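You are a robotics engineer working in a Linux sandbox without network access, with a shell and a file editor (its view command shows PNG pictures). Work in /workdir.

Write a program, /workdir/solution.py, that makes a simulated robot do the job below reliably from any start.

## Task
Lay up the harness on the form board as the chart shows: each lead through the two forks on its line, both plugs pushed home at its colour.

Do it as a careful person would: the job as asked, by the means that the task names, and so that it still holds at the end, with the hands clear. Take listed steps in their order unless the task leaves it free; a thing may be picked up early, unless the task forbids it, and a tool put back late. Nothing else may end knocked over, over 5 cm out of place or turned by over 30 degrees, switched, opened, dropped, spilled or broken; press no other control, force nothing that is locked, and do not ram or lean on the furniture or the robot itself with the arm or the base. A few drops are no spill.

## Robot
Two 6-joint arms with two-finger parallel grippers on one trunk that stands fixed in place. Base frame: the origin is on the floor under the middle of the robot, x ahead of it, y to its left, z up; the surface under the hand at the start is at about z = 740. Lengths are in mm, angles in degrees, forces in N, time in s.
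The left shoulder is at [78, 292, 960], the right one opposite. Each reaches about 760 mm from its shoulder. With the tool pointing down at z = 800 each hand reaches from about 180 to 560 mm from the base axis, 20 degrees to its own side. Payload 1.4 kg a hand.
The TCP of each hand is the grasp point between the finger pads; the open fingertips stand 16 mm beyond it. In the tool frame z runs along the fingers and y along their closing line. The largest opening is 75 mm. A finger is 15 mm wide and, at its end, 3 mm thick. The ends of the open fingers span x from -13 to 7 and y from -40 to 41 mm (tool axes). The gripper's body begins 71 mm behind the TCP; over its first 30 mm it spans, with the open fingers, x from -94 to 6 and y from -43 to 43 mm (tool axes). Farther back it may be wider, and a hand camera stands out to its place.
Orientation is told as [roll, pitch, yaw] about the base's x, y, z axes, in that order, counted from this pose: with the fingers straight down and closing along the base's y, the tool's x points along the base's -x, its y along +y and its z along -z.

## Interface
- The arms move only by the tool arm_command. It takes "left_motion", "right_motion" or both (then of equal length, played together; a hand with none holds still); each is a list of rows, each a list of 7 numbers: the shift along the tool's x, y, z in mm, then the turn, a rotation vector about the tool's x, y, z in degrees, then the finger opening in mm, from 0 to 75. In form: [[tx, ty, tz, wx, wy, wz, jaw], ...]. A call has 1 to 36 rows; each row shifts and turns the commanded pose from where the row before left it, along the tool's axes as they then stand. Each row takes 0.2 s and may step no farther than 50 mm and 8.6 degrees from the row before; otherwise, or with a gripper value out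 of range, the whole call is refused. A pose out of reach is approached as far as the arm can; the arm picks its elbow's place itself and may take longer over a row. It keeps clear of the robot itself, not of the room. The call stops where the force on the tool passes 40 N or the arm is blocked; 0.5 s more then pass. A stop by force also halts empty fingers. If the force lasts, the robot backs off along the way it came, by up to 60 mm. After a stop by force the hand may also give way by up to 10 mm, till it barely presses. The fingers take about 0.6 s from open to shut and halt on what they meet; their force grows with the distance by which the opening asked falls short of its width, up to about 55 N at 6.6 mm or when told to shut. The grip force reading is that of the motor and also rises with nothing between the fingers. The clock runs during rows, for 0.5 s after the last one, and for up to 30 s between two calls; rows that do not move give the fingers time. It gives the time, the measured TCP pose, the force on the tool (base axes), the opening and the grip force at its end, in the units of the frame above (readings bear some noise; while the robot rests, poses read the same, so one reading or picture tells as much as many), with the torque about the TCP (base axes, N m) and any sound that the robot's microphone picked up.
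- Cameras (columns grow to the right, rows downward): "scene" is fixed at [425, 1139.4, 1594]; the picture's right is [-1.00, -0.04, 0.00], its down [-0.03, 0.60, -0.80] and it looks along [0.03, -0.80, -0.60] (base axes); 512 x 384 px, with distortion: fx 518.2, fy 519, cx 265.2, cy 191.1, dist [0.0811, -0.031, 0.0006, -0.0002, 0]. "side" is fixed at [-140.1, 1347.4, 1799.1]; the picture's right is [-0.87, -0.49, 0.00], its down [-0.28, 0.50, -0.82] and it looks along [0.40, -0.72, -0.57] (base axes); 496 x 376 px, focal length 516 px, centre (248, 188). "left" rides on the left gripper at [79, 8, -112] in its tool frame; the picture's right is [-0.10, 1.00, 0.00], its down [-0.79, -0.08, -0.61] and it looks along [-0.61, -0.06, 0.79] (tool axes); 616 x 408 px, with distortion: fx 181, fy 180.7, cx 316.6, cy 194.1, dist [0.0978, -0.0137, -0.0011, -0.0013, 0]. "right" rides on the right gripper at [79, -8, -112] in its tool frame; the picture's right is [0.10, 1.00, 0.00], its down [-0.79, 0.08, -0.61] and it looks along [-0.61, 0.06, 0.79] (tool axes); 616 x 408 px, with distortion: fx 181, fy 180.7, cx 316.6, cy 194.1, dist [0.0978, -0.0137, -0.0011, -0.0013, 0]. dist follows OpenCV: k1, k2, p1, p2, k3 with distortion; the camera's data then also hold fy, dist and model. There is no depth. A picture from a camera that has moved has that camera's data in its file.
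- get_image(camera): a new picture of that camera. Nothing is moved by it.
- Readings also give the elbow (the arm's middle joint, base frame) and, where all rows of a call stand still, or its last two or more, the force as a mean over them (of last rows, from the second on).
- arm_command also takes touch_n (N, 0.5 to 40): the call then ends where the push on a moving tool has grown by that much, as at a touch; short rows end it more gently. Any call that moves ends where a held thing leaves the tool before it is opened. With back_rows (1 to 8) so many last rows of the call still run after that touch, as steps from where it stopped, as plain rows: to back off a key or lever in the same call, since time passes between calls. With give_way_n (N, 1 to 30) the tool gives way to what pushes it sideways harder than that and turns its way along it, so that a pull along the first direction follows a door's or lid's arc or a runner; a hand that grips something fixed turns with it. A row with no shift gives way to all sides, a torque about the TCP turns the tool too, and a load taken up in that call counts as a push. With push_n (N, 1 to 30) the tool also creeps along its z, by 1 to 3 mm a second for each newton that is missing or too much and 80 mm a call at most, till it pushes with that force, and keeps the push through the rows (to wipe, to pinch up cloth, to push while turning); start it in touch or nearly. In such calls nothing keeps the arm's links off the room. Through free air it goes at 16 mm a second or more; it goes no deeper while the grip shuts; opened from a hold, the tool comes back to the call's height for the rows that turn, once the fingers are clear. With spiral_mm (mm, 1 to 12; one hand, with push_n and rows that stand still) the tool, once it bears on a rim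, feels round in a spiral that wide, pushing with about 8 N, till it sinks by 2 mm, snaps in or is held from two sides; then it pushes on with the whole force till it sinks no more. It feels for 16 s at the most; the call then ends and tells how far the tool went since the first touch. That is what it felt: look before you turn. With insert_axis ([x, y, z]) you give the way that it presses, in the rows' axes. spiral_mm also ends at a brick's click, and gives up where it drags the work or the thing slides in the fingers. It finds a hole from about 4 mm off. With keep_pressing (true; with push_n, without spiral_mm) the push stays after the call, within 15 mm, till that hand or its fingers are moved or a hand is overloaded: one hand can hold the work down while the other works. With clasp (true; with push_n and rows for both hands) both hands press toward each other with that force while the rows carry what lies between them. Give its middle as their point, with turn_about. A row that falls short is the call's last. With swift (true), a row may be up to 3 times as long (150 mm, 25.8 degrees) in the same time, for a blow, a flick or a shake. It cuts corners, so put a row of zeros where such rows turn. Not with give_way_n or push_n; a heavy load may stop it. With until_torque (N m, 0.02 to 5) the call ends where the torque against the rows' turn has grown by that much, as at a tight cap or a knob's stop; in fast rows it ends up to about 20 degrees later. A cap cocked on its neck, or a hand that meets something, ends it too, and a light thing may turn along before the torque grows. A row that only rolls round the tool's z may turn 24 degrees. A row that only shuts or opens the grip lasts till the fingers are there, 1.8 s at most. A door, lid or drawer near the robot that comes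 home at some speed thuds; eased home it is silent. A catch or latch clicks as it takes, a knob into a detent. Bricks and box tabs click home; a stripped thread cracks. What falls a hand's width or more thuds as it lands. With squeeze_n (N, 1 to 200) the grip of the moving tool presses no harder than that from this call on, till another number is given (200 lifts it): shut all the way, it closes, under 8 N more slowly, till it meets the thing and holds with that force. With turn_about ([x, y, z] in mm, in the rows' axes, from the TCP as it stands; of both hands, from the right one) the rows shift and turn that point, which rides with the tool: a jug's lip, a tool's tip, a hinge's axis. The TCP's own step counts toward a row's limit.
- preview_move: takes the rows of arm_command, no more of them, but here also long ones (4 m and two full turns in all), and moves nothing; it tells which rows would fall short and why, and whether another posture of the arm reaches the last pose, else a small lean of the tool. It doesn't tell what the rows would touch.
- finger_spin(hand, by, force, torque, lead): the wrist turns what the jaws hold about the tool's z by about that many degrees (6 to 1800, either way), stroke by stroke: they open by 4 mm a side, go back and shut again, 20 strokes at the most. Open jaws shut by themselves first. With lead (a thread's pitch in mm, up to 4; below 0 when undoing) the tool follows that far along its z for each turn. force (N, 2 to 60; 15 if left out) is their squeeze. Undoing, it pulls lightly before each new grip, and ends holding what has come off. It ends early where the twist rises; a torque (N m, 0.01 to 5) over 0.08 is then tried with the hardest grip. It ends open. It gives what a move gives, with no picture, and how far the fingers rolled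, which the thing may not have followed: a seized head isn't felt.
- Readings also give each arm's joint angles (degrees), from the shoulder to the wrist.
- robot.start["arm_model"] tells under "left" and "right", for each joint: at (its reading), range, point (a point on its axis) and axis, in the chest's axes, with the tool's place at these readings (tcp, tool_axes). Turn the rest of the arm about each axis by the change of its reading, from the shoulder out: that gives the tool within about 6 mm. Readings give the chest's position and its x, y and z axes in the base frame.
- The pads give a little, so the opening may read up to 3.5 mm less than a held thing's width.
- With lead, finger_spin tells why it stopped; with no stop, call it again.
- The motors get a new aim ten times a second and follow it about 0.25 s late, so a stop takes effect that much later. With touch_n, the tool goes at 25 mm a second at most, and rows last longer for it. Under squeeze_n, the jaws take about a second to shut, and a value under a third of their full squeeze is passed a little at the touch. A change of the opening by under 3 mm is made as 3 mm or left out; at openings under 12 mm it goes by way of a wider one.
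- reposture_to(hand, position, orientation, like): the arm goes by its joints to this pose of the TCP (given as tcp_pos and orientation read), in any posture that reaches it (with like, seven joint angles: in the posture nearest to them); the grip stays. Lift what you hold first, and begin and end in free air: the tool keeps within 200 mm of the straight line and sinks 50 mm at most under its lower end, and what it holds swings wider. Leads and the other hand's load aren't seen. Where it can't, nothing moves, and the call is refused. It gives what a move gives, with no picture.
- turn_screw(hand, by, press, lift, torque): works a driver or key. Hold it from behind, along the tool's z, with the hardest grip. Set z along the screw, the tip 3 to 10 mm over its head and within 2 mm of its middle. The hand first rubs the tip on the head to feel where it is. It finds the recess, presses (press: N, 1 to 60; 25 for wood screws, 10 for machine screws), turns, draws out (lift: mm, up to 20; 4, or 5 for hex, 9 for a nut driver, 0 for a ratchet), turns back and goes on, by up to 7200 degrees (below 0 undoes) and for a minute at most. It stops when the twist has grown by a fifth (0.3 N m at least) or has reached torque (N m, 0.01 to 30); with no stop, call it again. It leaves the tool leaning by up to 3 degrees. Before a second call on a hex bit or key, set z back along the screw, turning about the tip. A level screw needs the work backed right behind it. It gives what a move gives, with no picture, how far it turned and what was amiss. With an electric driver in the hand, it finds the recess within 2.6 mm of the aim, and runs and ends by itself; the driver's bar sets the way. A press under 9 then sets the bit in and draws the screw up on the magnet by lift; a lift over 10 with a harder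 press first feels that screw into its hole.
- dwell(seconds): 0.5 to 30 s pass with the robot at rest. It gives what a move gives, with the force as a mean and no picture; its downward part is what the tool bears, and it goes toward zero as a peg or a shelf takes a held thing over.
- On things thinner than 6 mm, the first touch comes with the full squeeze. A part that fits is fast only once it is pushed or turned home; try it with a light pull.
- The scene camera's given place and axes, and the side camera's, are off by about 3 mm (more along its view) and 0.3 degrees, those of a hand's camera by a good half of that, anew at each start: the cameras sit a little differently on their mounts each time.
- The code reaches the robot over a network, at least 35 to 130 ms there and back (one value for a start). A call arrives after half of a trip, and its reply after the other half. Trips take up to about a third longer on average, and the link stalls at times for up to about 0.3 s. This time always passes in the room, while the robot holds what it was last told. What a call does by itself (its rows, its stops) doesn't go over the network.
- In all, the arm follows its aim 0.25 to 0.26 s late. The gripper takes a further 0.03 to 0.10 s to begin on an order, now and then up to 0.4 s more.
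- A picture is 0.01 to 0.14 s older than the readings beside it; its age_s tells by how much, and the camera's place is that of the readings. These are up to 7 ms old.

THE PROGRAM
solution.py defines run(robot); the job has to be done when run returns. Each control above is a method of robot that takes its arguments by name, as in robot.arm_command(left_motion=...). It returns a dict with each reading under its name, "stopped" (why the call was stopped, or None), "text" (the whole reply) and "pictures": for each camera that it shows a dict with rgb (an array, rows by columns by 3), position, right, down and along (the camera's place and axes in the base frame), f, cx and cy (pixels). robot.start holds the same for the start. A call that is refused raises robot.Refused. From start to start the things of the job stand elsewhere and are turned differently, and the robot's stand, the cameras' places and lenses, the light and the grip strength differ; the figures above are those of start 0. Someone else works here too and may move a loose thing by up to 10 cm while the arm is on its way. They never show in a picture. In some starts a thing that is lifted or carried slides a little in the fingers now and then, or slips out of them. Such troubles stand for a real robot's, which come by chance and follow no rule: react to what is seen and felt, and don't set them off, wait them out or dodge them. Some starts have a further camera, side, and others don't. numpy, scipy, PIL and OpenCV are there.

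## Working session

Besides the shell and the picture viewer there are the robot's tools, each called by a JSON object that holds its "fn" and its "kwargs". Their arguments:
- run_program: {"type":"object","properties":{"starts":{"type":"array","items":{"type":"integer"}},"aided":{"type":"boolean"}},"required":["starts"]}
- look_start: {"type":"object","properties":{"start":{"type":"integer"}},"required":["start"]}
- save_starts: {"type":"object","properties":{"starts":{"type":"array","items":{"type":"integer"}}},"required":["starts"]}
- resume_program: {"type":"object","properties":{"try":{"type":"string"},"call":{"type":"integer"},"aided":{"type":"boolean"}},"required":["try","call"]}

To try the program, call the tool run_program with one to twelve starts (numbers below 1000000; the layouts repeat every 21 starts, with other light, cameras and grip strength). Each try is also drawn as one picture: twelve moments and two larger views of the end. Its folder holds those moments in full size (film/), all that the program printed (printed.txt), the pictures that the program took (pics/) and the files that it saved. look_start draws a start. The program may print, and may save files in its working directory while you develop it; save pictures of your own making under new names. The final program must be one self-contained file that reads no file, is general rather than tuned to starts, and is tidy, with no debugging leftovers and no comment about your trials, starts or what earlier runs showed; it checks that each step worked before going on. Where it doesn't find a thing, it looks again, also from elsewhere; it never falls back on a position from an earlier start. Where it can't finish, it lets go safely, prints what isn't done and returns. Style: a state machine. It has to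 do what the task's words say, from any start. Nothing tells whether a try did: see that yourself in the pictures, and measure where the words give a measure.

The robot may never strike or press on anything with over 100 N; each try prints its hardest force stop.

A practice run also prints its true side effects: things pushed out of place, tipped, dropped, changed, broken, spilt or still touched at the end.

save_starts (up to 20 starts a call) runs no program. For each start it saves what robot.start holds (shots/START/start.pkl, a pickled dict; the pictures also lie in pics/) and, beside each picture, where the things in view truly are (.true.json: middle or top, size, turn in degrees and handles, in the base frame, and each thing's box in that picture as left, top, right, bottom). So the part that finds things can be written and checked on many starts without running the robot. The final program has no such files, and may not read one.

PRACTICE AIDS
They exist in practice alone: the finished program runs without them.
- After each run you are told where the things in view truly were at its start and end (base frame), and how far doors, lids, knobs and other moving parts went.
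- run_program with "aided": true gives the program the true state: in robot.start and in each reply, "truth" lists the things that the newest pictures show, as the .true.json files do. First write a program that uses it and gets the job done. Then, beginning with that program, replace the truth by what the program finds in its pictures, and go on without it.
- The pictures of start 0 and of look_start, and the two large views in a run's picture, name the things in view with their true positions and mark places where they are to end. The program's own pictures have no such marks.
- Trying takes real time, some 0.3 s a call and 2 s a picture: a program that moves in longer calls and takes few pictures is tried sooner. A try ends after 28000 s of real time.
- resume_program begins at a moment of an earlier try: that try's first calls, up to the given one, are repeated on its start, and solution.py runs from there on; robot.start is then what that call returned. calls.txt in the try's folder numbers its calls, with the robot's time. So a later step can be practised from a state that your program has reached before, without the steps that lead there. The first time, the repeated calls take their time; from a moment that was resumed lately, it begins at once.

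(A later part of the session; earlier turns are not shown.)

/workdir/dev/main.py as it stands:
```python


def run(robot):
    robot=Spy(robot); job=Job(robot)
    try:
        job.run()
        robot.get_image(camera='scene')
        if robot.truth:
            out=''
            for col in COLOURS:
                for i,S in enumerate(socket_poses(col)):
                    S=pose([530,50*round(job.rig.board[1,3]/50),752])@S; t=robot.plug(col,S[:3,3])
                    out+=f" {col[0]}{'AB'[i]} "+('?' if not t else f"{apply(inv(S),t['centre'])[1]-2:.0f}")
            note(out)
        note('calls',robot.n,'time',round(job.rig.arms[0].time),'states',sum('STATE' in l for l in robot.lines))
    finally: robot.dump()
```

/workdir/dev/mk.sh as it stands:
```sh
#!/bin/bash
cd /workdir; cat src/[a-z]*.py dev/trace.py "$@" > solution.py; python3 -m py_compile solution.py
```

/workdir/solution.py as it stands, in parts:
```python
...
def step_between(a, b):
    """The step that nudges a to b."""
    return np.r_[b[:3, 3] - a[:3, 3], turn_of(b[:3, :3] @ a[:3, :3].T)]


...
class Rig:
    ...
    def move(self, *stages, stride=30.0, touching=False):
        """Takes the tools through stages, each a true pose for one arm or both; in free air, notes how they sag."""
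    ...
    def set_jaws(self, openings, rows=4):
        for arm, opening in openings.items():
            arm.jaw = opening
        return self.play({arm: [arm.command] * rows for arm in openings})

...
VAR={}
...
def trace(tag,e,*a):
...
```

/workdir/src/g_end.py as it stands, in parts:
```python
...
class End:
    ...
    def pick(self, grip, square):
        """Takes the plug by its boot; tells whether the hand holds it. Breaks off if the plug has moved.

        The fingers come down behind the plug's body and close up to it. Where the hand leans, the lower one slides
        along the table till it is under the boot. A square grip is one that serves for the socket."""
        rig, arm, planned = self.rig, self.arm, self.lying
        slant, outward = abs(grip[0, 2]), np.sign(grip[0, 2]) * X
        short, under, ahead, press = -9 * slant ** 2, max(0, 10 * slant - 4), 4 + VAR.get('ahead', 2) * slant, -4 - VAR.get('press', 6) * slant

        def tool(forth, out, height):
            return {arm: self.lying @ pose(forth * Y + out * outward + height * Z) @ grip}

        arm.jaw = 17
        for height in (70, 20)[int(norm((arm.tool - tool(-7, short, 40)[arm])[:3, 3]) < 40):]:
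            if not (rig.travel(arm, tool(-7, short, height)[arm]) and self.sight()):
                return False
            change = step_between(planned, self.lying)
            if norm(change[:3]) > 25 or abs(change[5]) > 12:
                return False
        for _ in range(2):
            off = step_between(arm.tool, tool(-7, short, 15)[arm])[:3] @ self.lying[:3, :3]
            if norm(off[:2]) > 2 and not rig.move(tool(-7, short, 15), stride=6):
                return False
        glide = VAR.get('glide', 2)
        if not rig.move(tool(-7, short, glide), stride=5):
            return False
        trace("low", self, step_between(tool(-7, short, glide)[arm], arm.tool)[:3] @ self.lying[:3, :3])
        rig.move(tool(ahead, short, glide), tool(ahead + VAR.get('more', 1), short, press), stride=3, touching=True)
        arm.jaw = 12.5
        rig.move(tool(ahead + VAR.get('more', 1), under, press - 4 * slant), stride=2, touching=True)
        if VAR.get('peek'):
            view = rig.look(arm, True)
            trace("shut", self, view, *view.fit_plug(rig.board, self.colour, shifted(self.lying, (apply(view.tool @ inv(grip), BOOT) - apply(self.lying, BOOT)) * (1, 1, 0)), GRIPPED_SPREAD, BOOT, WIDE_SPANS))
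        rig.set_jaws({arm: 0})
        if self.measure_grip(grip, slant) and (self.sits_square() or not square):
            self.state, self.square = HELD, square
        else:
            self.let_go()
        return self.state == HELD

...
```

```bash
cd /workdir; cat src/h_job.py; cat dev/ins.py dev/pk.py dev/sh.py
```

```text
# ---------------------------------------------------------------- the job, as a state machine

LANE = 145.0


class Setback(Exception):
    """A carrying move was stopped, or a plug is no longer held."""


class Job:
    """Each state is a method that does its step, checks it and returns the next state."""

    def __init__(self, robot):
        self.rig = Rig(robot)
        self.waiting, self.done = list(COLOURS), []
        self.colour, self.ends, self.steps = None, [], 0

    def run(self):
        state = self.find_the_board
        while state:
            trace("STATE", None, state.__name__, self.colour)
            self.steps += 1
            try:
                state = state()
            except Setback:
                state = self.take_stock
            if self.steps > 24 and state != self.next_lead:
                state, self.steps = self.give_up_lead, 0

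    # ---- helpers

    def those(self, state):
        return [end for end in self.ends if end.state == state]

    def carry(self, *stages, stride):
        if not self.rig.move(*stages, stride=stride):
            raise Setback

    def check_holds(self):
        if not all([end.check_hold() for end in self.those(HELD)]):
            raise Setback

    def lookouts(self):
        """Pairs of poses from which the hands survey the table on both sides of the board."""
        for x, y, lean in ((400, 330, 0), (540, 380, 25), (520, 230, 25), (420, 500, 0), (540, 500, 30)):
            yield {arm: pose(np.array([x, 0, 930]) + y * arm.outward,
                             turn(-lean * Y) @ turn(-90 * arm.outward[1] * Z) @ DOWN) for arm in self.rig.arms}

    # ---- states

    def find_the_board(self):
        rig = self.rig
        views = {name: View(rig.robot.start["pictures"][name]) for name in rig.fixed}
        for lookout in (*self.lookouts(), None):
            boards = {name: find_board(view) for name, view in views.items()}
            found = [board for board in boards.values() if board is not None]
            if found or not lookout:
                break
            rig.move(lookout)
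            views = {name: rig.picture(name) for name in rig.fixed}
        if not found:
            return self.finish
        x, y = np.mean([board[:2, 3] for board in found], 0)
        yaw = np.mean([turn_of(board[:3, :3])[2] for board in found])
        rig.board = pose((x, y, TABLE_HEIGHT + BOARD_THICKNESS), turn(yaw * Z))
        for name, board in boards.items():
            if board is not None:
                rig.fixed[name] = rig.board @ inv(board) @ views[name].camera
        return self.calibrate

    def calibrate(self):
        """Finds how each camera sits on its hand, by the fingertips, and each arm's error, by the board."""
        rig = self.rig
        views, tips = {arm: [] for arm in rig.arms}, {}
        for count, (x, y) in enumerate(((-150, 150), (-110, 175), (-135, 200), (-95, 155), (-165, 185))):
            rig.move({arm: rig.board @ pose(np.array([x, 0, 125]) + y * arm.outward, turn(-15 * Y) @ DOWN)
                      for arm in rig.arms})
            for arm in rig.arms:
                views[arm].append(rig.shoot(arm))
                tips[arm] = fingertips(views[arm], arm.mount, WIDEST)
            if count > 0 and all(tip is not None for tip in tips.values()):
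                break
        for arm in rig.arms:
            if tips[arm] is not None:
                arm.mount = shifted(arm.mount, np.clip(TIPS_SEEN - tips[arm], -7, 7))
            for view in views[arm]:
                rig.place(arm, view)
            trace("tips", None, tips[arm], [view.counts for view in views[arm]])
        rig.move(next(self.lookouts()))
        return self.next_lead

    def next_lead(self):
        if not self.waiting:
            return self.finish
        self.colour, self.steps = self.waiting.pop(0), 0
        self.ends = [End(self.rig, self.colour, index) for index in (0, 1)]
        return self.locate

    def locate(self):
        """Looks for the loose plugs whose places aren't known, from more and more places."""
        rig = self.rig
        missing = [end for end in self.those(LOOSE) if end.lying is None]
        known = [end.plug for end in self.ends if end not in missing]
        free = [end.arm for end in self.those(LOOSE)]
        sightings = []
        for lookout in (None, *self.lookouts()):
            if lookout:
                for arm in free:
                    rig.travel(arm, lookout[arm])
            for view in [rig.overview(name) for name in rig.fixed] + [rig.look(arm) for arm in free]:
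                sightings.append(find_plugs(view, rig.board, self.colour))
            plugs = likeliest_plugs(sightings, known, LEAD_LENGTH[self.colour])
            if plugs:
                for end, plug in zip(missing, sorted(plugs, key=lambda p: -p[1, 3])):
                    end.lying = plug
                    trace("found", end, plug[:3, 3], turn_of(plug[:3, :3])[2].round())
                return self.pick
        return self.hoist if known else self.give_up_lead

    def pick(self):
        """Takes the loose plugs, each in its hand; with a square grip where there is room for one."""
        board = self.rig.board
        for end in self.those(LOOSE)[::-1]:
            square = plan_grip(end.arm, board, end.lying, end.stops)
            plan = square or plan_grip(end.arm, board, end.lying)
            trace("plan", end, bool(square), plan and (round(plan[0]), rt(plan[1])))
            if plan and end.misses < 4 and not end.pick(plan[1], bool(square)):
                end.misses += 1
                return self.pick if end.lying is not None else self.locate
        if not self.those(LOOSE):
            return self.lift
        return self.hoist if self.those(HELD) else self.give_up_lead

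    def hoist(self):
        return self.give_up_lead

    def lift(self):
        height = self.rig.board[2, 3] + 135
        self.carry({end.arm: shifted(end.arm.tool, 30 * Z) for end in self.ends},
                   {end.arm: end.eased(shifted(end.plug, (height - end.plug[2, 3]) * Z)) for end in self.ends}, stride=20)
        self.check_holds()
        for end in self.ends:
            end.square = end.square and end.sits_square()
        return self.lay if all(end.square for end in self.ends) else self.set_down

    def set_down(self):
        """Lays the lead out in front of the board and lets go of the plugs that want a better grip."""
        board, half = self.rig.board, LEAD_LENGTH[self.colour] / 2 - 10
        middle = np.array([board[0, 3] - LANE, 0, TABLE_HEIGHT + BODY_HALF[2]])
        spots = {end: facing(middle + half * end.arm.outward, end.arm.outward) for end in self.ends}
        self.carry({end.arm: end.eased(shifted(spots[end], 140 * Z)) for end in self.ends}, stride=25)
        self.check_holds()
        self.carry({end.arm: end.eased(shifted(spots[end], 16 * Z), 25) for end in self.ends}, stride=20)
        for end in self.ends:
            if not end.square:
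                self.carry({end.arm: end.eased(shifted(spots[end], 1.5 * Z), 25)}, stride=6)
                end.let_go()
                end.state, end.lying, end.misses = LOOSE, spots[end], 0
        return self.pick

    def lay(self):
        """Lowers the lead, held by both plugs, into its two forks, and brings the first plug before its socket."""
        board, (first, second) = self.rig.board, self.ends
        places = {end: board @ laying_poses(self.colour)[end.index] for end in self.ends}

        def over(height):
            return {end.arm: end.eased(shifted(places[end], height * Z)) for end in self.ends}

        self.carry(over(85), stride=25)
        self.check_holds()
        self.carry(over(75), over(0), stride=12)
        fork = apply(board, np.r_[FORKS[LINES[self.colour][1]], 0])
        way = unit((second.socket[:3, 3] - fork) * [1, 1, 0])
        used = norm(apply(inv(board), first.socket[:3, 3])[:2] - FORKS[0]) + norm(FORKS[1] - FORKS[0]) + 15
        self.carry({first.arm: first.tool_for(shifted(first.before_socket(18), 22 * Z)),
                    second.arm: second.eased(facing(fork + (LEAD_LENGTH[self.colour] - used) * way + 52 * Z, way))}, stride=10)
        return self.plug_in

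    def plug_in(self):
        """Brings the next held plug before its socket and pushes it home."""
        end = self.those(HELD)[0]
        self.carry({end.arm: end.tool_for(shifted(end.before_socket(18), (22, 32)[end.index] * Z))},
                   {end.arm: end.tool_for(end.before_socket(18))}, stride=10)
        for _ in range(3):
            if not end.check_hold():
                raise Setback
            if end.insert():
                return self.plug_in if self.those(HELD) else self.release
        return self.give_up_lead

    def release(self):
        for end in self.ends:
            end.let_go()
            end.seated_depth(self.rig.look(end.arm))
        self.rig.park(*self.rig.arms)
        self.done.append(self.colour)
        return self.next_lead

    def take_stock(self):
        return self.give_up_lead

    def give_up_lead(self):
        for end in self.ends:
            end.let_go()
        self.rig.park(*self.rig.arms)
        return self.next_lead

    def finish(self):
        for colour in COLOURS:
            if colour not in self.done:
                print(f"Not done: the {colour} lead.")


def run(robot):
    Job(robot).run()
import sys,re,glob
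for f in sorted(glob.glob(f'/workdir/runs/{sys.argv[1]}_*/trace.txt'),key=lambda f:int(re.findall(r'start(\d+)',f)[0])):
    s=re.findall(r'start(\d+)',f)[0]
    if sys.argv[2:] and s not in sys.argv[2:]: continue
    line='';hold={};on=False;act=''
    for l in open(f):
        w=l.split(); N=lambda t:[float(x) for x in re.findall(r'-?(?:\d+\.?\d*|inf)',t)]
        if len(w)<3: continue
        if w[1]=='hold':
            b=N(l[l.index('boot'):]); 
            if on and line: print(line); line=''
            on=False; hold[w[2]]=f"b{b[0]:.0f},{b[2]:.0f} w{b[6]}"; continue
        if w[1]=='nose' and 'TRUE' in l:
            t=N(l[l.index('TRUE'):])
            if not on: on=True; line=f"{s:>2} {w[0]:>3} {w[2]} {hold.get(w[2])}"
            if not act: line+=f" ({t[0]:.0f},{t[1]:.0f},{t[2]:.0f})"
            else: line+=f" {act}{t[1]:.0f}/{t[7]:.1f}"+(f"({t[0]:.0f},{t[2]:.0f})" if t[1]<1.5 else '')+f"p{t[3]:.0f}"
            act=''
        elif w[1]=='sweep': act='S'
        elif w[1]=='work': act='W'
        elif w[1]=='push': act=f"P{w[3]}"+('!' if 'snap' in l else ':')
        elif w[0]=='#' and on and 'blocked' not in l: line+=' STOP'
        elif w[1]=='STATE' and line: print(line); line='';on=False
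    if line: print(line)
import sys,re,glob
for f in sorted(glob.glob(f'/workdir/runs/{sys.argv[1]}_*/trace.txt'),key=lambda f:int(re.findall(r'start(\d+)',f)[0])):
    s=re.findall(r'start(\d+)',f)[0]
    if sys.argv[2:] and s not in sys.argv[2:]: continue
    line=''
    for l in open(f):
        w=l.split(); N=lambda t:[float(x) for x in re.findall(r'-?\d+\.?\d*',t)]
        if len(w)<3: continue
        if w[1]=='plan': line+=f"\n{s:>2} {w[0]:>3} {w[2]} {w[3][0]} {''.join(w[4:])}".replace("'",'')
        elif w[1]=='low': line+=' L'+','.join(f'{x:.0f}' for x in N(l[l.index('['):]))
        elif w[1]=='hold': line+=' H'+str(N(l[l.index('boot'):])[6])
        elif w[1]=='shut': b=N(l[l.index('boot'):]); line+=f" [{b[0]:.0f},{b[1]:.0f},{b[2]:.0f} w{b[6]} {re.findall(r'\) (\d\.\d\d)',l)[0][:3]}]"
        elif w[0]=='#' and 'blocked' not in l: line+=' #'+w[1]+('F' if 'force' in l else 'L' if 'left the' in l else 'R' if 'reach' in l else '?')
        elif w[1]=='STATE' and w[2] not in('pick','next_lead','lift','lay','plug_in','calibrate','find_the_board'): line+=' '+w[2].upper()[:4]
    print(line[6:] if line.startswith(' LOCA') else line)
exec(open('/workdir/dev/lib.py').read())
ims=[]
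for a in sys.argv[2:]:
    d,tag,name,k=a.split(':'); M=picmap(d); EV=[e for e in pickle.load(open(f'/workdir/runs/{d}/ev.pkl','rb')) if e[1]==tag and e[2][0]+'AB'[e[3]]==name]
    n,tag,col,i,cam,tool,p,s,t,board=EV[int(k)]; v=View(load_pic(M[n])); v.block_gripper(); v.camera=cam
    ims.append(crop_overlay(v,v.plug_edges(p,board)[1],v.centre+(0,-35),55,2.4)); print(a,n,t and (t['centre'],t['yaw'],t['tilt'],t['foot_top_z']),'tip',apply(tool,[5.5,0,16]))
save(tile(ims,int(sys.argv[1])),'/workdir/tmp/m.png')
```

```bash
cd /workdir; python3 - <<'E'
import re
p='src/g_end.py'; s=open(p).read()
s=s.replace("""        short, under, ahead, press = -9 * slant ** 2, max(0, 10 * slant - 4), 4 + VAR.get('ahead', 2) * slant, -4 - VAR.get('press', 6) * slant
""","""        short, under, ahead = -9 * slant ** 2, max(0, 10 * slant - 4), 4 + 2 * slant
        press = -4 - 6 * slant - 14 * max(0, slant - 0.5)
""")
a=s.index("        glide = VAR.get('glide', 2)"); b=s.index("        rig.set_jaws({arm: 0})")
s=s[:a]+"""        if not rig.move(tool(-7, short, 2), stride=5):
            return False
        trace("low", self, step_between(tool(-7, short, 2)[arm], arm.tool)[:3] @ self.lying[:3, :3])
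        rig.move(tool(ahead, short, 2), tool(ahead + 1, short, press), stride=3, touching=True)
        arm.jaw = 12.5
        rig.move(tool(ahead + 1, under, press - 4 * slant), stride=2, touching=True)
"""+s[b:]
open(p,'w').write(s)
E
bash dev/mk.sh dev/main.py; grep -c VAR solution.py; ls runs | tail -5
```

```text
1
024_start6
025_start1
025_start13
025_start17
025_start6
```

{"fn": "run_program", "kwargs": {"starts": [0,2,9,10,12], "aided": true}}

```text
start 0: the program ran to its end; ended at 504 s after 386 calls; force stops 0; side effects: none; picture: runs/026_start0/film.png
truly, at the start (base frame, mm): red lead middle [383.0, 181.0, 743.0]; red plug middle [416.0, 424.0, 747.0], turned -8.0 degrees; red plug middle [350.0, -61.0, 747.0], turned 172.0 degrees; blue lead middle [689.0, -54.0, 743.0]; blue plug middle [744.0, 248.0, 747.0], turned -9.0 degrees; blue plug middle [648.0, -358.0, 747.0], turned 170.0 degrees; yellow lead middle [694.0, 65.0, 743.0]; yellow plug middle [698.0, 355.0, 747.0], turned -10.0 degrees; yellow plug middle [715.0, -224.0, 747.0], turned 167.0 degrees; green lead middle [379.0, -75.0, 743.0]; green plug middle [396.0, 160.0, 747.0], turned -4.0 degrees; green plug middle [361.0, -309.0, 747.0], turned 176.0 degrees
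truly, at the end (base frame, mm): red lead middle [544.0, 95.0, 760.0]; red plug middle [552.0, 308.0, 772.0], turned 0.0 degrees; red plug middle [608.0, -108.0, 773.0], turned -179.0 degrees; blue lead middle [543.0, 56.0, 762.0]; blue plug middle [464.0, 308.0, 772.0], turned 0.0 degrees; blue plug middle [558.0, -218.0, 773.0], turned -179.0 degrees; yellow lead middle [511.0, 70.0, 765.0]; yellow plug middle [596.0, 308.0, 773.0], turned 0.0 degrees; yellow plug middle [504.0, -198.0, 772.0], turned 180.0 degrees; green lead middle [510.0, 102.0, 762.0]; green plug middle [508.0, 308.0, 772.0], turned 0.0 degrees; green plug middle [452.0, -88.0, 772.0], turned -180.0 degrees
 rA 0 rB -0 gA 0 gB -0 bA 0 bB -0 yA 0 yB -0
calls 386 time 504 states 43
real 1047

start 2: the program ran to its end; ended at 549 s after 420 calls; force stops 0; side effects: none; picture: runs/026_start2/film.png
truly, at the start (base frame, mm): red lead middle [374.0, 177.0, 743.0]; red plug middle [395.0, 421.0, 747.0], turned -5.0 degrees; red plug middle [353.0, -67.0, 747.0], turned 175.0 degrees; blue lead middle [719.0, -2.0, 743.0]; blue plug middle [671.0, 300.0, 747.0], turned 9.0 degrees; blue plug middle [749.0, -307.0, 747.0], turned -172.0 degrees; yellow lead middle [700.0, 225.0, 743.0]; yellow plug middle [688.0, 521.0, 747.0], turned 1.0 degrees; yellow plug middle [699.0, -71.0, 747.0], turned -179.0 degrees; green lead middle [401.0, -130.0, 743.0]; green plug middle [398.0, 106.0, 747.0], turned 1.0 degrees; green plug middle [404.0, -365.0, 747.0], turned -179.0 degrees
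truly, at the end (base frame, mm): red lead middle [544.0, 95.0, 760.0]; red plug middle [552.0, 308.0, 772.0], turned 0.0 degrees; red plug middle [608.0, -108.0, 772.0], turned -179.0 degrees; blue lead middle [540.0, 39.0, 763.0]; blue plug middle [464.0, 308.0, 772.0], turned 0.0 degrees; blue plug middle [558.0, -218.0, 772.0], turned -180.0 degrees; yellow lead middle [512.0, 70.0, 763.0]; yellow plug middle [596.0, 308.0, 771.0], turned 0.0 degrees; yellow plug middle [504.0, -198.0, 772.0], turned 180.0 degrees; green lead middle [503.0, 90.0, 761.0]; green plug middle [508.0, 308.0, 772.0], turned 0.0 degrees; green plug middle [452.0, -88.0, 772.0], turned 180.0 degrees
 rA 0 rB -0 gA 0 gB -0 bA 0 bB -0 yA 0 yB -0
calls 420 time 549 states 48
real 1146

start 9: the program ran to its end; ended at 464 s after 352 calls; force stops 0; side effects: none; picture: runs/026_start9/film.png
truly, at the start (base frame, mm): red lead middle [365.0, 224.0, 743.0]; red plug middle [378.0, 469.0, 747.0], turned -3.0 degrees; red plug middle [352.0, -20.0, 747.0], turned 177.0 degrees; blue lead middle [649.0, -125.0, 743.0]; blue plug middle [667.0, 182.0, 747.0], turned -3.0 degrees; blue plug middle [632.0, -432.0, 747.0], turned 177.0 degrees; yellow lead middle [707.0, 115.0, 743.0]; yellow plug middle [698.0, 412.0, 747.0], turned 2.0 degrees; yellow plug middle [716.0, -182.0, 747.0], turned -178.0 degrees; green lead middle [373.0, -90.0, 743.0]; green plug middle [390.0, 145.0, 747.0], turned -4.0 degrees; green plug middle [357.0, -325.0, 747.0], turned 176.0 degrees
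truly, at the end (base frame, mm): red lead middle [543.0, 46.0, 760.0]; red plug middle [552.0, 258.0, 772.0], turned 0.0 degrees; red plug middle [607.0, -157.0, 773.0], turned -179.0 degrees; blue lead middle [548.0, 10.0, 763.0]; blue plug middle [464.0, 258.0, 772.0], turned 0.0 degrees; blue plug middle [558.0, -268.0, 773.0], turned -180.0 degrees; yellow lead middle [508.0, 8.0, 773.0]; yellow plug middle [596.0, 258.0, 772.0], turned -1.0 degrees; yellow plug middle [504.0, -248.0, 772.0], turned 179.0 degrees; green lead middle [509.0, 51.0, 762.0]; green plug middle [508.0, 258.0, 772.0], turned 0.0 degrees; green plug middle [452.0, -138.0, 772.0], turned -179.0 degrees
 rA 0 rB -1 gA 0 gB -0 bA 0 bB -0 yA 0 yB -0
calls 352 time 464 states 43
real 916

start 10: the program ran to its end; ended at 540 s after 390 calls; force stops 0; side effects: none; picture: runs/026_start10/film.png
truly, at the start (base frame, mm): red lead middle [363.0, 188.0, 743.0]; red plug middle [352.0, 432.0, 747.0], turned 2.0 degrees; red plug middle [373.0, -57.0, 747.0], turned -178.0 degrees; blue lead middle [725.0, -45.0, 743.0]; blue plug middle [721.0, 263.0, 747.0], turned 1.0 degrees; blue plug middle [729.0, -352.0, 747.0], turned -179.0 degrees; yellow lead middle [698.0, 155.0, 743.0]; yellow plug middle [708.0, 452.0, 747.0], turned -2.0 degrees; yellow plug middle [689.0, -142.0, 747.0], turned 178.0 degrees; green lead middle [404.0, -172.0, 743.0]; green plug middle [386.0, 62.0, 747.0], turned 4.0 degrees; green plug middle [422.0, -407.0, 747.0], turned -176.0 degrees
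truly, at the end (base frame, mm): red lead middle [547.0, 45.0, 760.0]; red plug middle [552.0, 257.0, 772.0], turned 1.0 degrees; red plug middle [608.0, -158.0, 772.0], turned -180.0 degrees; blue lead middle [558.0, -9.0, 761.0]; blue plug middle [464.0, 258.0, 772.0], turned 0.0 degrees; blue plug middle [558.0, -268.0, 773.0], turned -180.0 degrees; yellow lead middle [504.0, 1.0, 763.0]; yellow plug middle [596.0, 258.0, 772.0], turned 0.0 degrees; yellow plug middle [504.0, -248.0, 772.0], turned 180.0 degrees; green lead middle [508.0, 51.0, 762.0]; green plug middle [508.0, 258.0, 772.0], turned 0.0 degrees; green plug middle [452.0, -138.0, 772.0], turned -180.0 degrees
 rA -1 rB -0 gA 0 gB -0 bA 0 bB -0 yA 0 yB -0
calls 390 time 540 states 46
real 1094

start 12: the program ran to its end; ended at 494 s after 393 calls; force stops 0; side effects: none; picture: runs/026_start12/film.png
truly, at the start (base frame, mm): red lead middle [368.0, 247.0, 743.0]; red plug middle [381.0, 492.0, 747.0], turned -3.0 degrees; red plug middle [355.0, 2.0, 747.0], turned 177.0 degrees; blue lead middle [653.0, -138.0, 743.0]; blue plug middle [676.0, 169.0, 747.0], turned -4.0 degrees; blue plug middle [631.0, -444.0, 747.0], turned 176.0 degrees; yellow lead middle [722.0, 164.0, 743.0]; yellow plug middle [699.0, 460.0, 747.0], turned 5.0 degrees; yellow plug middle [746.0, -132.0, 747.0], turned -175.0 degrees; green lead middle [375.0, -149.0, 743.0]; green plug middle [391.0, 86.0, 747.0], turned -4.0 degrees; green plug middle [359.0, -384.0, 747.0], turned 176.0 degrees
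truly, at the end (base frame, mm): red lead middle [543.0, 46.0, 760.0]; red plug middle [552.0, 258.0, 772.0], turned 0.0 degrees; red plug middle [608.0, -158.0, 772.0], turned -179.0 degrees; blue lead middle [548.0, 10.0, 763.0]; blue plug middle [464.0, 258.0, 772.0], turned 0.0 degrees; blue plug middle [558.0, -268.0, 773.0], turned -179.0 degrees; yellow lead middle [490.0, -34.0, 772.0]; yellow plug middle [601.0, 233.0, 760.0], turned -28.0 degrees; yellow plug middle [506.0, -296.0, 798.0], turned -155.0 degrees; green lead middle [510.0, 52.0, 762.0]; green plug middle [508.0, 258.0, 772.0], turned 0.0 degrees; green plug middle [452.0, -138.0, 772.0], turned -180.0 degrees
Not done: the yellow lead.
 rA 0 rB -0 gA 0 gB -0 bA 0 bB -0 yA -25 yB 48
calls 393 time 494 states 45
real 1041
```

```bash
cd /workdir; python3 dev/ins.py 026; python3 dev/pk.py 026
```

```text
 0  55 rA b1,8 w7.0 (-1,-12,0) (-1,-4,4) S0/-0.3(1,3)p5 S0/-9.9(3,12)p6 S-0/-9.9(2,14)p8 (4,-5,13)
 0  68 rA b2,8 w6.9 (0,-8,2) (0,-5,6) S1/0.5(-1,1)p1 S2/1.6p-11 W6/6.3p-2 P27!12/12.4p0
 0  82 rB b4,10 w7.0 (1,-12,-7) (-1,-7,-7) (-2,-5,-5) S2/1.8p2 W2/2.3p1 W7/6.9p1 P27!12/11.4p2
 0 141 gA b1,9 w7.0 (2,-9,4) (-3,-4,2) (-1,-3,4) S2/2.2p3 W2/2.7p1 W6/6.0p0 P27!12/12.0p0
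 0 157 gB b2,8 w6.8 (-0,-8,-0) (1,-6,2) S2/1.8p6 W2/1.5p-1 W2/1.8p-1 W7/7.0p-2 P27!12/12.5p0
 0 232 bA b2,8 w6.8 (-2,-9,0) (0,-3,3) S2/1.9p2 W6/6.3p-1 P27!12/12.0p-2
 0 244 bB b4,8 w6.6 (2,-8,-6) (-1,-6,1) S2/3.2p7 W5/5.7p4 P27!12/12.3p1
 0 331 yA b2,9 w7.0 (-5,-9,-6) (-0,-6,4) S0/-0.1(1,3)p4 S0/-9.9(2,13)p2 S0/-9.9(1,13)p7 (1,-5,12)
 0 344 yA b2,10 w7.0 (-1,-11,-1) (-3,-4,-1) (0,-5,5) S2/2.5p-2 W3/3.1p0 W6/6.8p3 P27:7/7.2p3 P31!12/12.2p0
 0 366 yB b2,7 w6.9 (3,-7,-5) (-2,-5,8) (1,-3,2) S2/2.0p4 W6/5.0p2 P27!12/12.0p0
 2  51 rA b3,7 w7.0 (-2,-8,-5) (0,-5,1) S0/-1.1(2,7)p1 S0/-9.9(3,12)p1 S2/2.1p-4 W3/3.0p1 W3/3.8p6 W7/7.0p3 P27!12/11.9p0
 2  71 rB b4,11 w6.4 (5,-13,-7) (-0,-4,-4) S2/1.8p6 W6/6.1p3 P27!12/11.3p2
 2 155 gA b2,8 w7.0 (-1,-9,1) (-1,-5,2) S0/-0.1(2,3)p4 S0/-2.1(3,12)p4 S2/2.7p2 W3/3.4p0 W7/6.9p0 P27!12/11.8p0
 2 173 gB b2,10 w6.8 (2,-8,-2) (1,-5,-1) S1/2.6(0,0)p10 W6/5.8p0 P27!12/12.1p0
 2 264 bA b2,8 w6.7 (-1,-9,1) (-0,-4,3) S0/-1.0(1,6)p5 S0/-2.4(1,12)p6 S-0/-1.7(1,7)p8 (-0,-6,6)
 2 277 bA b2,8 w6.6 (-0,-7,3) S1/1.6(-1,-0)p2 W6/6.0p0 P27!12/12.0p0
 2 287 bB b3,8 w7.0 (3,-11,-4) (2,-4,-4) (0,-5,-2) S2/2.1p7 W3/2.1p2 W6/6.1p-1 P27!12/12.1p0
 2 380 yA b2,9 w7.1 (-3,-7,-4) (-1,-5,2) S0/-9.9(2,5)p2 S0/-9.9(-0,11)p2 S2/2.3p-2 W6/6.7p1 P27!12/12.0p2
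 2 397 yB b2,8 w7.0 (3,-8,-1) (-0,-6,2) S2/2.1p7 W3/2.3p-4 W5/5.1p-5 P27:8/7.5p-4 P31!12/11.9p1
 9  47 rA b2,9 w7.0 (-2,-9,-0) (-1,-4,3) S2/2.0p3 W6/6.2p2 P27!12/12.1p0
 9  59 rB b5,10 w7.0 (-1,-13,-10) (-1,-6,-6) S2/-9.9p-2 S2/2.0p-4 W6/7.1p1 P27!12/12.5p1
 9 115 gA b1,8 w7.0 (0,-9,-1) (0,-5,5) S0/-0.1(0,4)p6 S0/-1.2(1,7)p5 S2/2.1p6 W2/2.6p4 W3/2.8p0 W7/6.9p-3 P27!12/12.1p-1
 9 135 gB b3,7 w7.0 (0,-11,-5) (2,-7,-4) S2/2.0p2 W4/3.4p1 W7/7.2p2 P27!12/12.1p0
 9 208 bA b2,8 w7.0 (-0,-9,1) (-0,-5,6) S0/-0.5(1,4)p5 S0/-1.5(2,8)p5 S2/2.4p5 W6/6.4p1 P27!12/12.2p0
 9 224 bB b4,9 w7.0 (1,-13,-6) (-0,-7,-5) S2/2.3p-3 W6/7.5p0 P27!12/13.2p1
 9 316 yA b2,10 w7.0 (-3,-11,-8) (-0,-3,2) S0/-9.9(3,3)p2 S0/-0.9(-0,7)p2 S2/2.6p4 W6/6.8p2 P27!12/11.8p2
 9 333 yB b2,7 w7.0 (-1,-5,-2) S2/1.2p6 W2/1.7p4 W2/1.6p2 W7/6.5p-1 P27!12/12.2p0
10  52 rA b2,8 w6.7 (-2,-9,-1) (-1,-5,0) (1,-4,2) S0/0.0(-0,2)p6 S0/-1.0(-1,6)p5 S1/1.7(-1,0)p8 W2/2.2p-1 W2/2.1p0 W3/2.9p-5 W6/5.8p-3 P27:7/6.8p-1 P31:8/7.9p3 P34!11/11.5p2
10  83 rB b5,11 w6.7 (-1,-13,-7) (0,-5,-4) S2/2.4p0 W6/6.8p1 P27!12/12.2p2
10 137 gA b1,8 w7.0 (1,-9,5) (-1,-5,3) S2/2.1p6 W3/3.0p2 W7/6.7p0 P27!12/12.1p0
10 151 gB b2,7 w6.7 (-1,-11,-1) (0,-6,-1) S2/2.4p9 W4/3.7p4 W7/6.9p-1 P27!12/12.0p0
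10 258 bA b4,8 w5.8 (0,-8,3) S1/1.6(-1,0)p6 W3/2.5p1 W6/6.4p-1 P27!12/12.0p0
10 270 bB b2,8 w7.0 (1,-13,-3) (-1,-8,-2) S2/2.0p3 W5/5.2p1 P27!12/11.7p2
10 354 yA b2,10 w7.0 (-5,-9,-6) (-1,-5,2) S0/-9.9(2,3)p3 S0/-1.0(0,6)p3 S2/2.5p7 W6/6.6p1 P27!12/12.1p2
10 371 yB b6,8 w5.8 (-0,-9,-3) S2/2.0p4 W2/2.6p1 W3/2.0p-1 W7/7.6p0 P27!12/12.4p0
12  44 rA b2,8 w6.8 (-2,-8,-1) (1,-3,4) S2/2.4p7 W5/5.6p3 P27!12/11.9p1
12  58 rB b4,9 w6.8 (1,-10,-4) S-0/-9.9(-0,-8)p0 S2/2.3p1 W4/3.6p4 W7/6.4p5 P27:7/6.6p5 P31:8/8.5p4 P34!12/11.8p2
12 145 gA b2,8 w7.1 (-1,-7,3) S2/2.1p3 W6/5.9p1 P27!12/12.3p0
12 156 gB b3,7 w6.8 (0,-9,-3) (0,-4,-1) S2/2.5p4 W4/3.8p3 W6/6.5p3 P27!12/12.0p1
12 234 bA b2,8 w7.1 (-2,-9,0) (2,-4,4) S2/2.1p3 W6/5.7p1 P27!12/12.2p0
12 246 bB b5,9 w6.5 (2,-10,-7) (-2,-7,-2) (-2,-7,-2) S1/1.5(2,0)p3 W6/6.6p2 P27!12/12.1p1
12 344 yA b2,10 w7.1 (-7,-18,-7) (-6,-13,-4) (-3,-9,1) S0/-9.9(-3,-2)p-1 S-0/0.6(-1,-3)p-9 W0/1.4(-1,-3)p-5 W0/1.5(0,-3)p-2 W0/1.5(-0,-4)p-2 W0/1.6(0,-4)p-4 (3,-3,-3) (8,-15,2)
12 367 yA b3,10 w6.8 (2,-8,2) S0/-9.9(-7,-10)p1 S-2/-9.9(-3,-4)p0 S-3/-9.9(-1,-10)p0 (3,-8,-10)
12 378 yA b3,10 w6.8 (1,-7,2) S-1/-9.9(-6,-7)p3 S-2/-9.9(-2,2)p2 S-2/-9.9(-2,-11)p2 (0,-7,-11)
 0  12 rB T (43,-35/0) L-2,1,0 [4,0,11 w7.0 0.9]
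 0  22 rA T (8,0/0) L-0,0,0 [2,3,8 w13.0 1.0]
 0  35 rA T (5,0/0) L4,-1,-0 [2,-0,8 w7.0 0.9] H7.0 H6.9 H7.0 H6.9 H7.0 H6.9 H7.0 RELE LOCA
 0 107 gB T (5,-5/0) L-1,0,3 [2,-0,8 w6.9 0.8]
 0 118 gA T (0,0/0) L0,-2,1 [2,-0,8 w7.0 0.9] H7.0 H6.9 H7.0 H6.9 H7.0 H6.8 RELE LOCA
 0 181 bB T (33,-20/0) L1,2,-1 [4,0,8 w7.0 0.9]
 0 190 bA F (56,40/0) L3,1,13 [2,-1,16 w7.0 0.9] H7.0 H7.0 SET_ H7.0 H7.0
 0 212 bA T (0,0/0) L2,-0,1 [3,-0,8 w6.8 0.9] H6.8 H6.9 H6.8 H6.9 H6.8 H6.6 RELE LOCA
 0 265 yB F (73,-40/-10) L-2,1,2 [4,0,14 w5.5 0.9]
 0 276 yA F (30,30/0) L2,-1,3 [2,-0,13 w7.0 0.9] H7.0 H5.7 SET_ H7.0 H5.7
 0 300 yB T (1,0/0) L1,2,0 [2,0,7 w7.0 0.9]
 0 310 yA T (13,10/0) L0,-1,-1 [2,-0,9 w6.9 1.0] H7.0 H7.0 H7.0 H7.0 H7.0 H7.0 H6.9 RELE FINI
 2  11 rB T (41,-30/0) L1,-0,-1 [4,0,11 w6.6 0.9]
 2  20 rA T (4,0/0) L-1,-1,-2 [2,3,7 w13.0 1.0]
 2  32 rA T (4,0/0) L-1,0,-1 [3,0,7 w7.0 1.0] H7.0 H6.5 H7.0 H6.5 H7.0 H6.4 RELE LOCA
 2  92 gB T (5,0/0) L2,0,-1 [2,0,9 w7.0 0.8]
 2 103 gA T (0,0/0) L-1,0,-0 [2,3,8 w12.8 0.9]
 2 115 gA T (0,0/0) L-0,-1,2 [2,3,8 w13.0 0.9]
 2 125 gA T (0,0/0) L0,-0,2 [1,4,8 w13.0 0.9]
 2 135 gA T (6,0/0) L-2,0,-1 [2,1,8 w7.0 0.7] H7.0 H7.0 H7.0 H7.0 H7.0 H6.8 RELE LOCA
 2 193 bB F (63,-40/0) L0,2,-1 [3,0,13 w7.1 0.9]
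 2 204 bA F (31,30/0) L-1,-0,-1 [8,-0,13 w4.6 0.9] H4.6 H7.0 SET_ H4.6 H7.0
 2 227 bB T (10,-10/0) L1,-1,-1 [2,0,9 w7.0 0.9]
 2 235 bA T (0,0/0) L1,-0,1 [2,-3,8 w13.0 0.9]
 2 245 bA T (0,0/0) L-1,1,-0 [3,-0,8 w6.7 0.9] H6.7 H7.0 H6.7 H7.0 H6.7 H6.6 H7.0 RELE LOCA
 2 317 yB F (64,-40/0)
 2 319 yB F (90,-45/-10) L-1,2,1 [5,0,13 w5.8 0.8]
 2 327 yA F (40,30/0) L1,-1,5 [4,-0,11 w7.0 0.9] H5.8 H5.8 SET_ H5.9 H5.8
 2 351 yB T (0,0/0) L1,1,-1 [2,-0,7 w7.0 1.0]
 2 360 yA T (14,10/0) L-1,1,-0 [2,-0,9 w7.1 1.0] H7.1 H7.0 H7.1 H7.0 H7.1 H7.0 RELE FINI
 9  14 rB T (30,-25/0) L-2,0,-1 [4,0,10 w7.0 0.9]
 9  25 rA T (16,10/0) L0,-0,-1 [2,-0,8 w7.0 1.0] H7.0 H7.0 H7.0 H7.0 H7.0 H7.0 RELE LOCA
 9  82 gB T (0,0/0) L0,3,0 [2,-0,7 w7.0 0.8]
 9  93 gA T (0,0/0) L2,-2,0 [2,-0,8 w7.0 0.9] H7.0 H7.0 H7.0 H7.0 H7.0 H7.0 RELE LOCA
 9 157 bB T (20,-20/0) L1,2,-2 [4,0,8 w7.0 0.9]
 9 168 bA F (38,30/0) L-2,-0,-2 [2,-1,13 w7.0 0.9] H7.0 H7.0 SET_ H7.0 H7.0
 9 188 bA T (0,0/0) L-0,-0,-1 [2,-0,8 w7.0 0.9] H7.0 H7.0 H7.0 H7.0 H7.0 H7.0 RELE LOCA
 9 245 yB F (64,-40/0) L-2,1,3 [2,0,13 w7.0 0.9]
 9 254 yA F (46,35/0) L2,-1,3 [2,-0,13 w7.0 0.9] H7.0 H7.0 SET_ H7.0 H7.0
 9 278 yB T (0,0/0) L-0,1,0 [1,3,7 w13.1 0.9]
 9 288 yB T (0,0/0) L2,0,-1 [2,-0,7 w7.0 0.9]
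 9 296 yA T (20,20/0) L0,-1,-4 [2,-0,10 w7.0 0.9] H7.0 H7.0 H7.0 H7.0 H7.0 H7.0 RELE FINI
10  11 rB T (34,-25/0) L2,2,-3 [3,0,12 w6.7 0.9]
10  20 rA T (5,5/0) L-0,-1,0 [1,3,8 w13.0 1.0]
10  31 rA T (5,5/0) L2,-0,0 [2,-1,8 w6.7 1.0] H6.7 H6.7 H6.7 H6.7 H6.7 H6.7 RELE LOCA
10 104 gB T (0,0/0) L2,0,-0 [2,0,7 w7.0 0.8]
10 114 gA T (0,0/0) L-0,-0,0 [2,-0,8 w7.0 1.0] H7.0 H7.0 H7.0 H7.0 H7.0 H6.7 RELE LOCA
10 173 bB F (55,-40/0) L1,1,2 [3,4,17 w0.0 0.9]
10 186 bB F (57,-40/0) L-2,0,3 [3,-0,12 w7.0 0.9]
10 194 bA F (50,40/0) L-1,1,1 [2,-1,13 w7.0 0.9] H7.0 H7.0 SET_ H7.0 H7.0
10 219 bB T (10,-10/0) L1,1,-0 [2,0,9 w7.0 0.9]
10 227 bA T (0,0/0) L-2,1,-0 [1,3,8 w12.8 1.0]
10 238 bA T (0,0/0) L-1,0,0 [2,-0,8 w7.0 1.0] H7.0 H7.0 H6.4 H7.0 H5.8 H7.0 RELE LOCA
10 291 yB F (59,-40/0) L-4,0,6 [2,0,12 w6.7 0.9]
10 300 yA F (40,35/0) L-1,-1,-1 [2,-0,14 w6.7 0.9] H6.7 H6.7 SET_ H6.7 H6.7
10 323 yB T (0,0/0) L-0,2,-1 [3,0,8 w6.7 0.9]
10 332 yA T (15,15/0)
10 334 yA T (15,15/0) L-0,-0,-2 [2,-0,10 w7.0 1.0] H7.0 H6.7 H7.0 H5.8 H7.0 H5.8 RELE FINI
12  11 rB T (31,-25/0) L-1,-0,2 [4,-0,9 w6.8 0.9]
12  21 rA T (20,5/0) L2,1,1 [3,-1,8 w7.1 0.9] H7.1 H6.8 H7.1 H6.8 H6.8 H6.8 RELE LOCA
12  90 gB T (0,0/0) L1,1,1 [3,-0,7 w7.1 0.8]
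12 102 gA T (0,0/0) L-1,1,-1 [1,3,8 w12.9 1.0]
12 113 gA T (0,0/0) L-0,0,-1 [1,3,8 w12.9 1.0]
12 124 gA T (0,0/0) L1,-1,-1 [2,-0,8 w7.1 0.9] H7.1 H6.8 H7.1 H6.8 H7.1 H6.8 RELE LOCA
12 180 bB T (20,-20/0) L3,2,-2 [4,0,9 w6.8 1.0]
12 192 bA F (48,35/0) L1,-2,3 [5,-1,14 w5.4 0.9] H5.4 H6.8 SET_ H5.4 H7.1
12 213 bA T (0,0/0) L1,0,-1 [2,0,8 w7.1 0.9] H7.1 H6.8 H7.1 H6.8 H7.1 H6.5 RELE LOCA
12 273 yB F (84,-50/0)
12 281 yB F (98,-50/-10) L-2,1,2 [2,0,15 w6.8 0.9]
12 290 yA F (46,35/0) L1,-0,1 [3,-0,12 w7.1 0.9] H6.8 H6.8 SET_ H6.8 H6.8
12 313 yB T (0,0/0)
12 315 yB T (0,0/0) L2,-0,0 [4,-0,7 w6.5 0.9]
12 323 yA T (20,15/0) L0,0,-1 [3,-0,10 w7.1 1.0] H7.1 H6.5 H7.1 H6.5 H7.1 H6.8 H6.8 GIVE FINI
```

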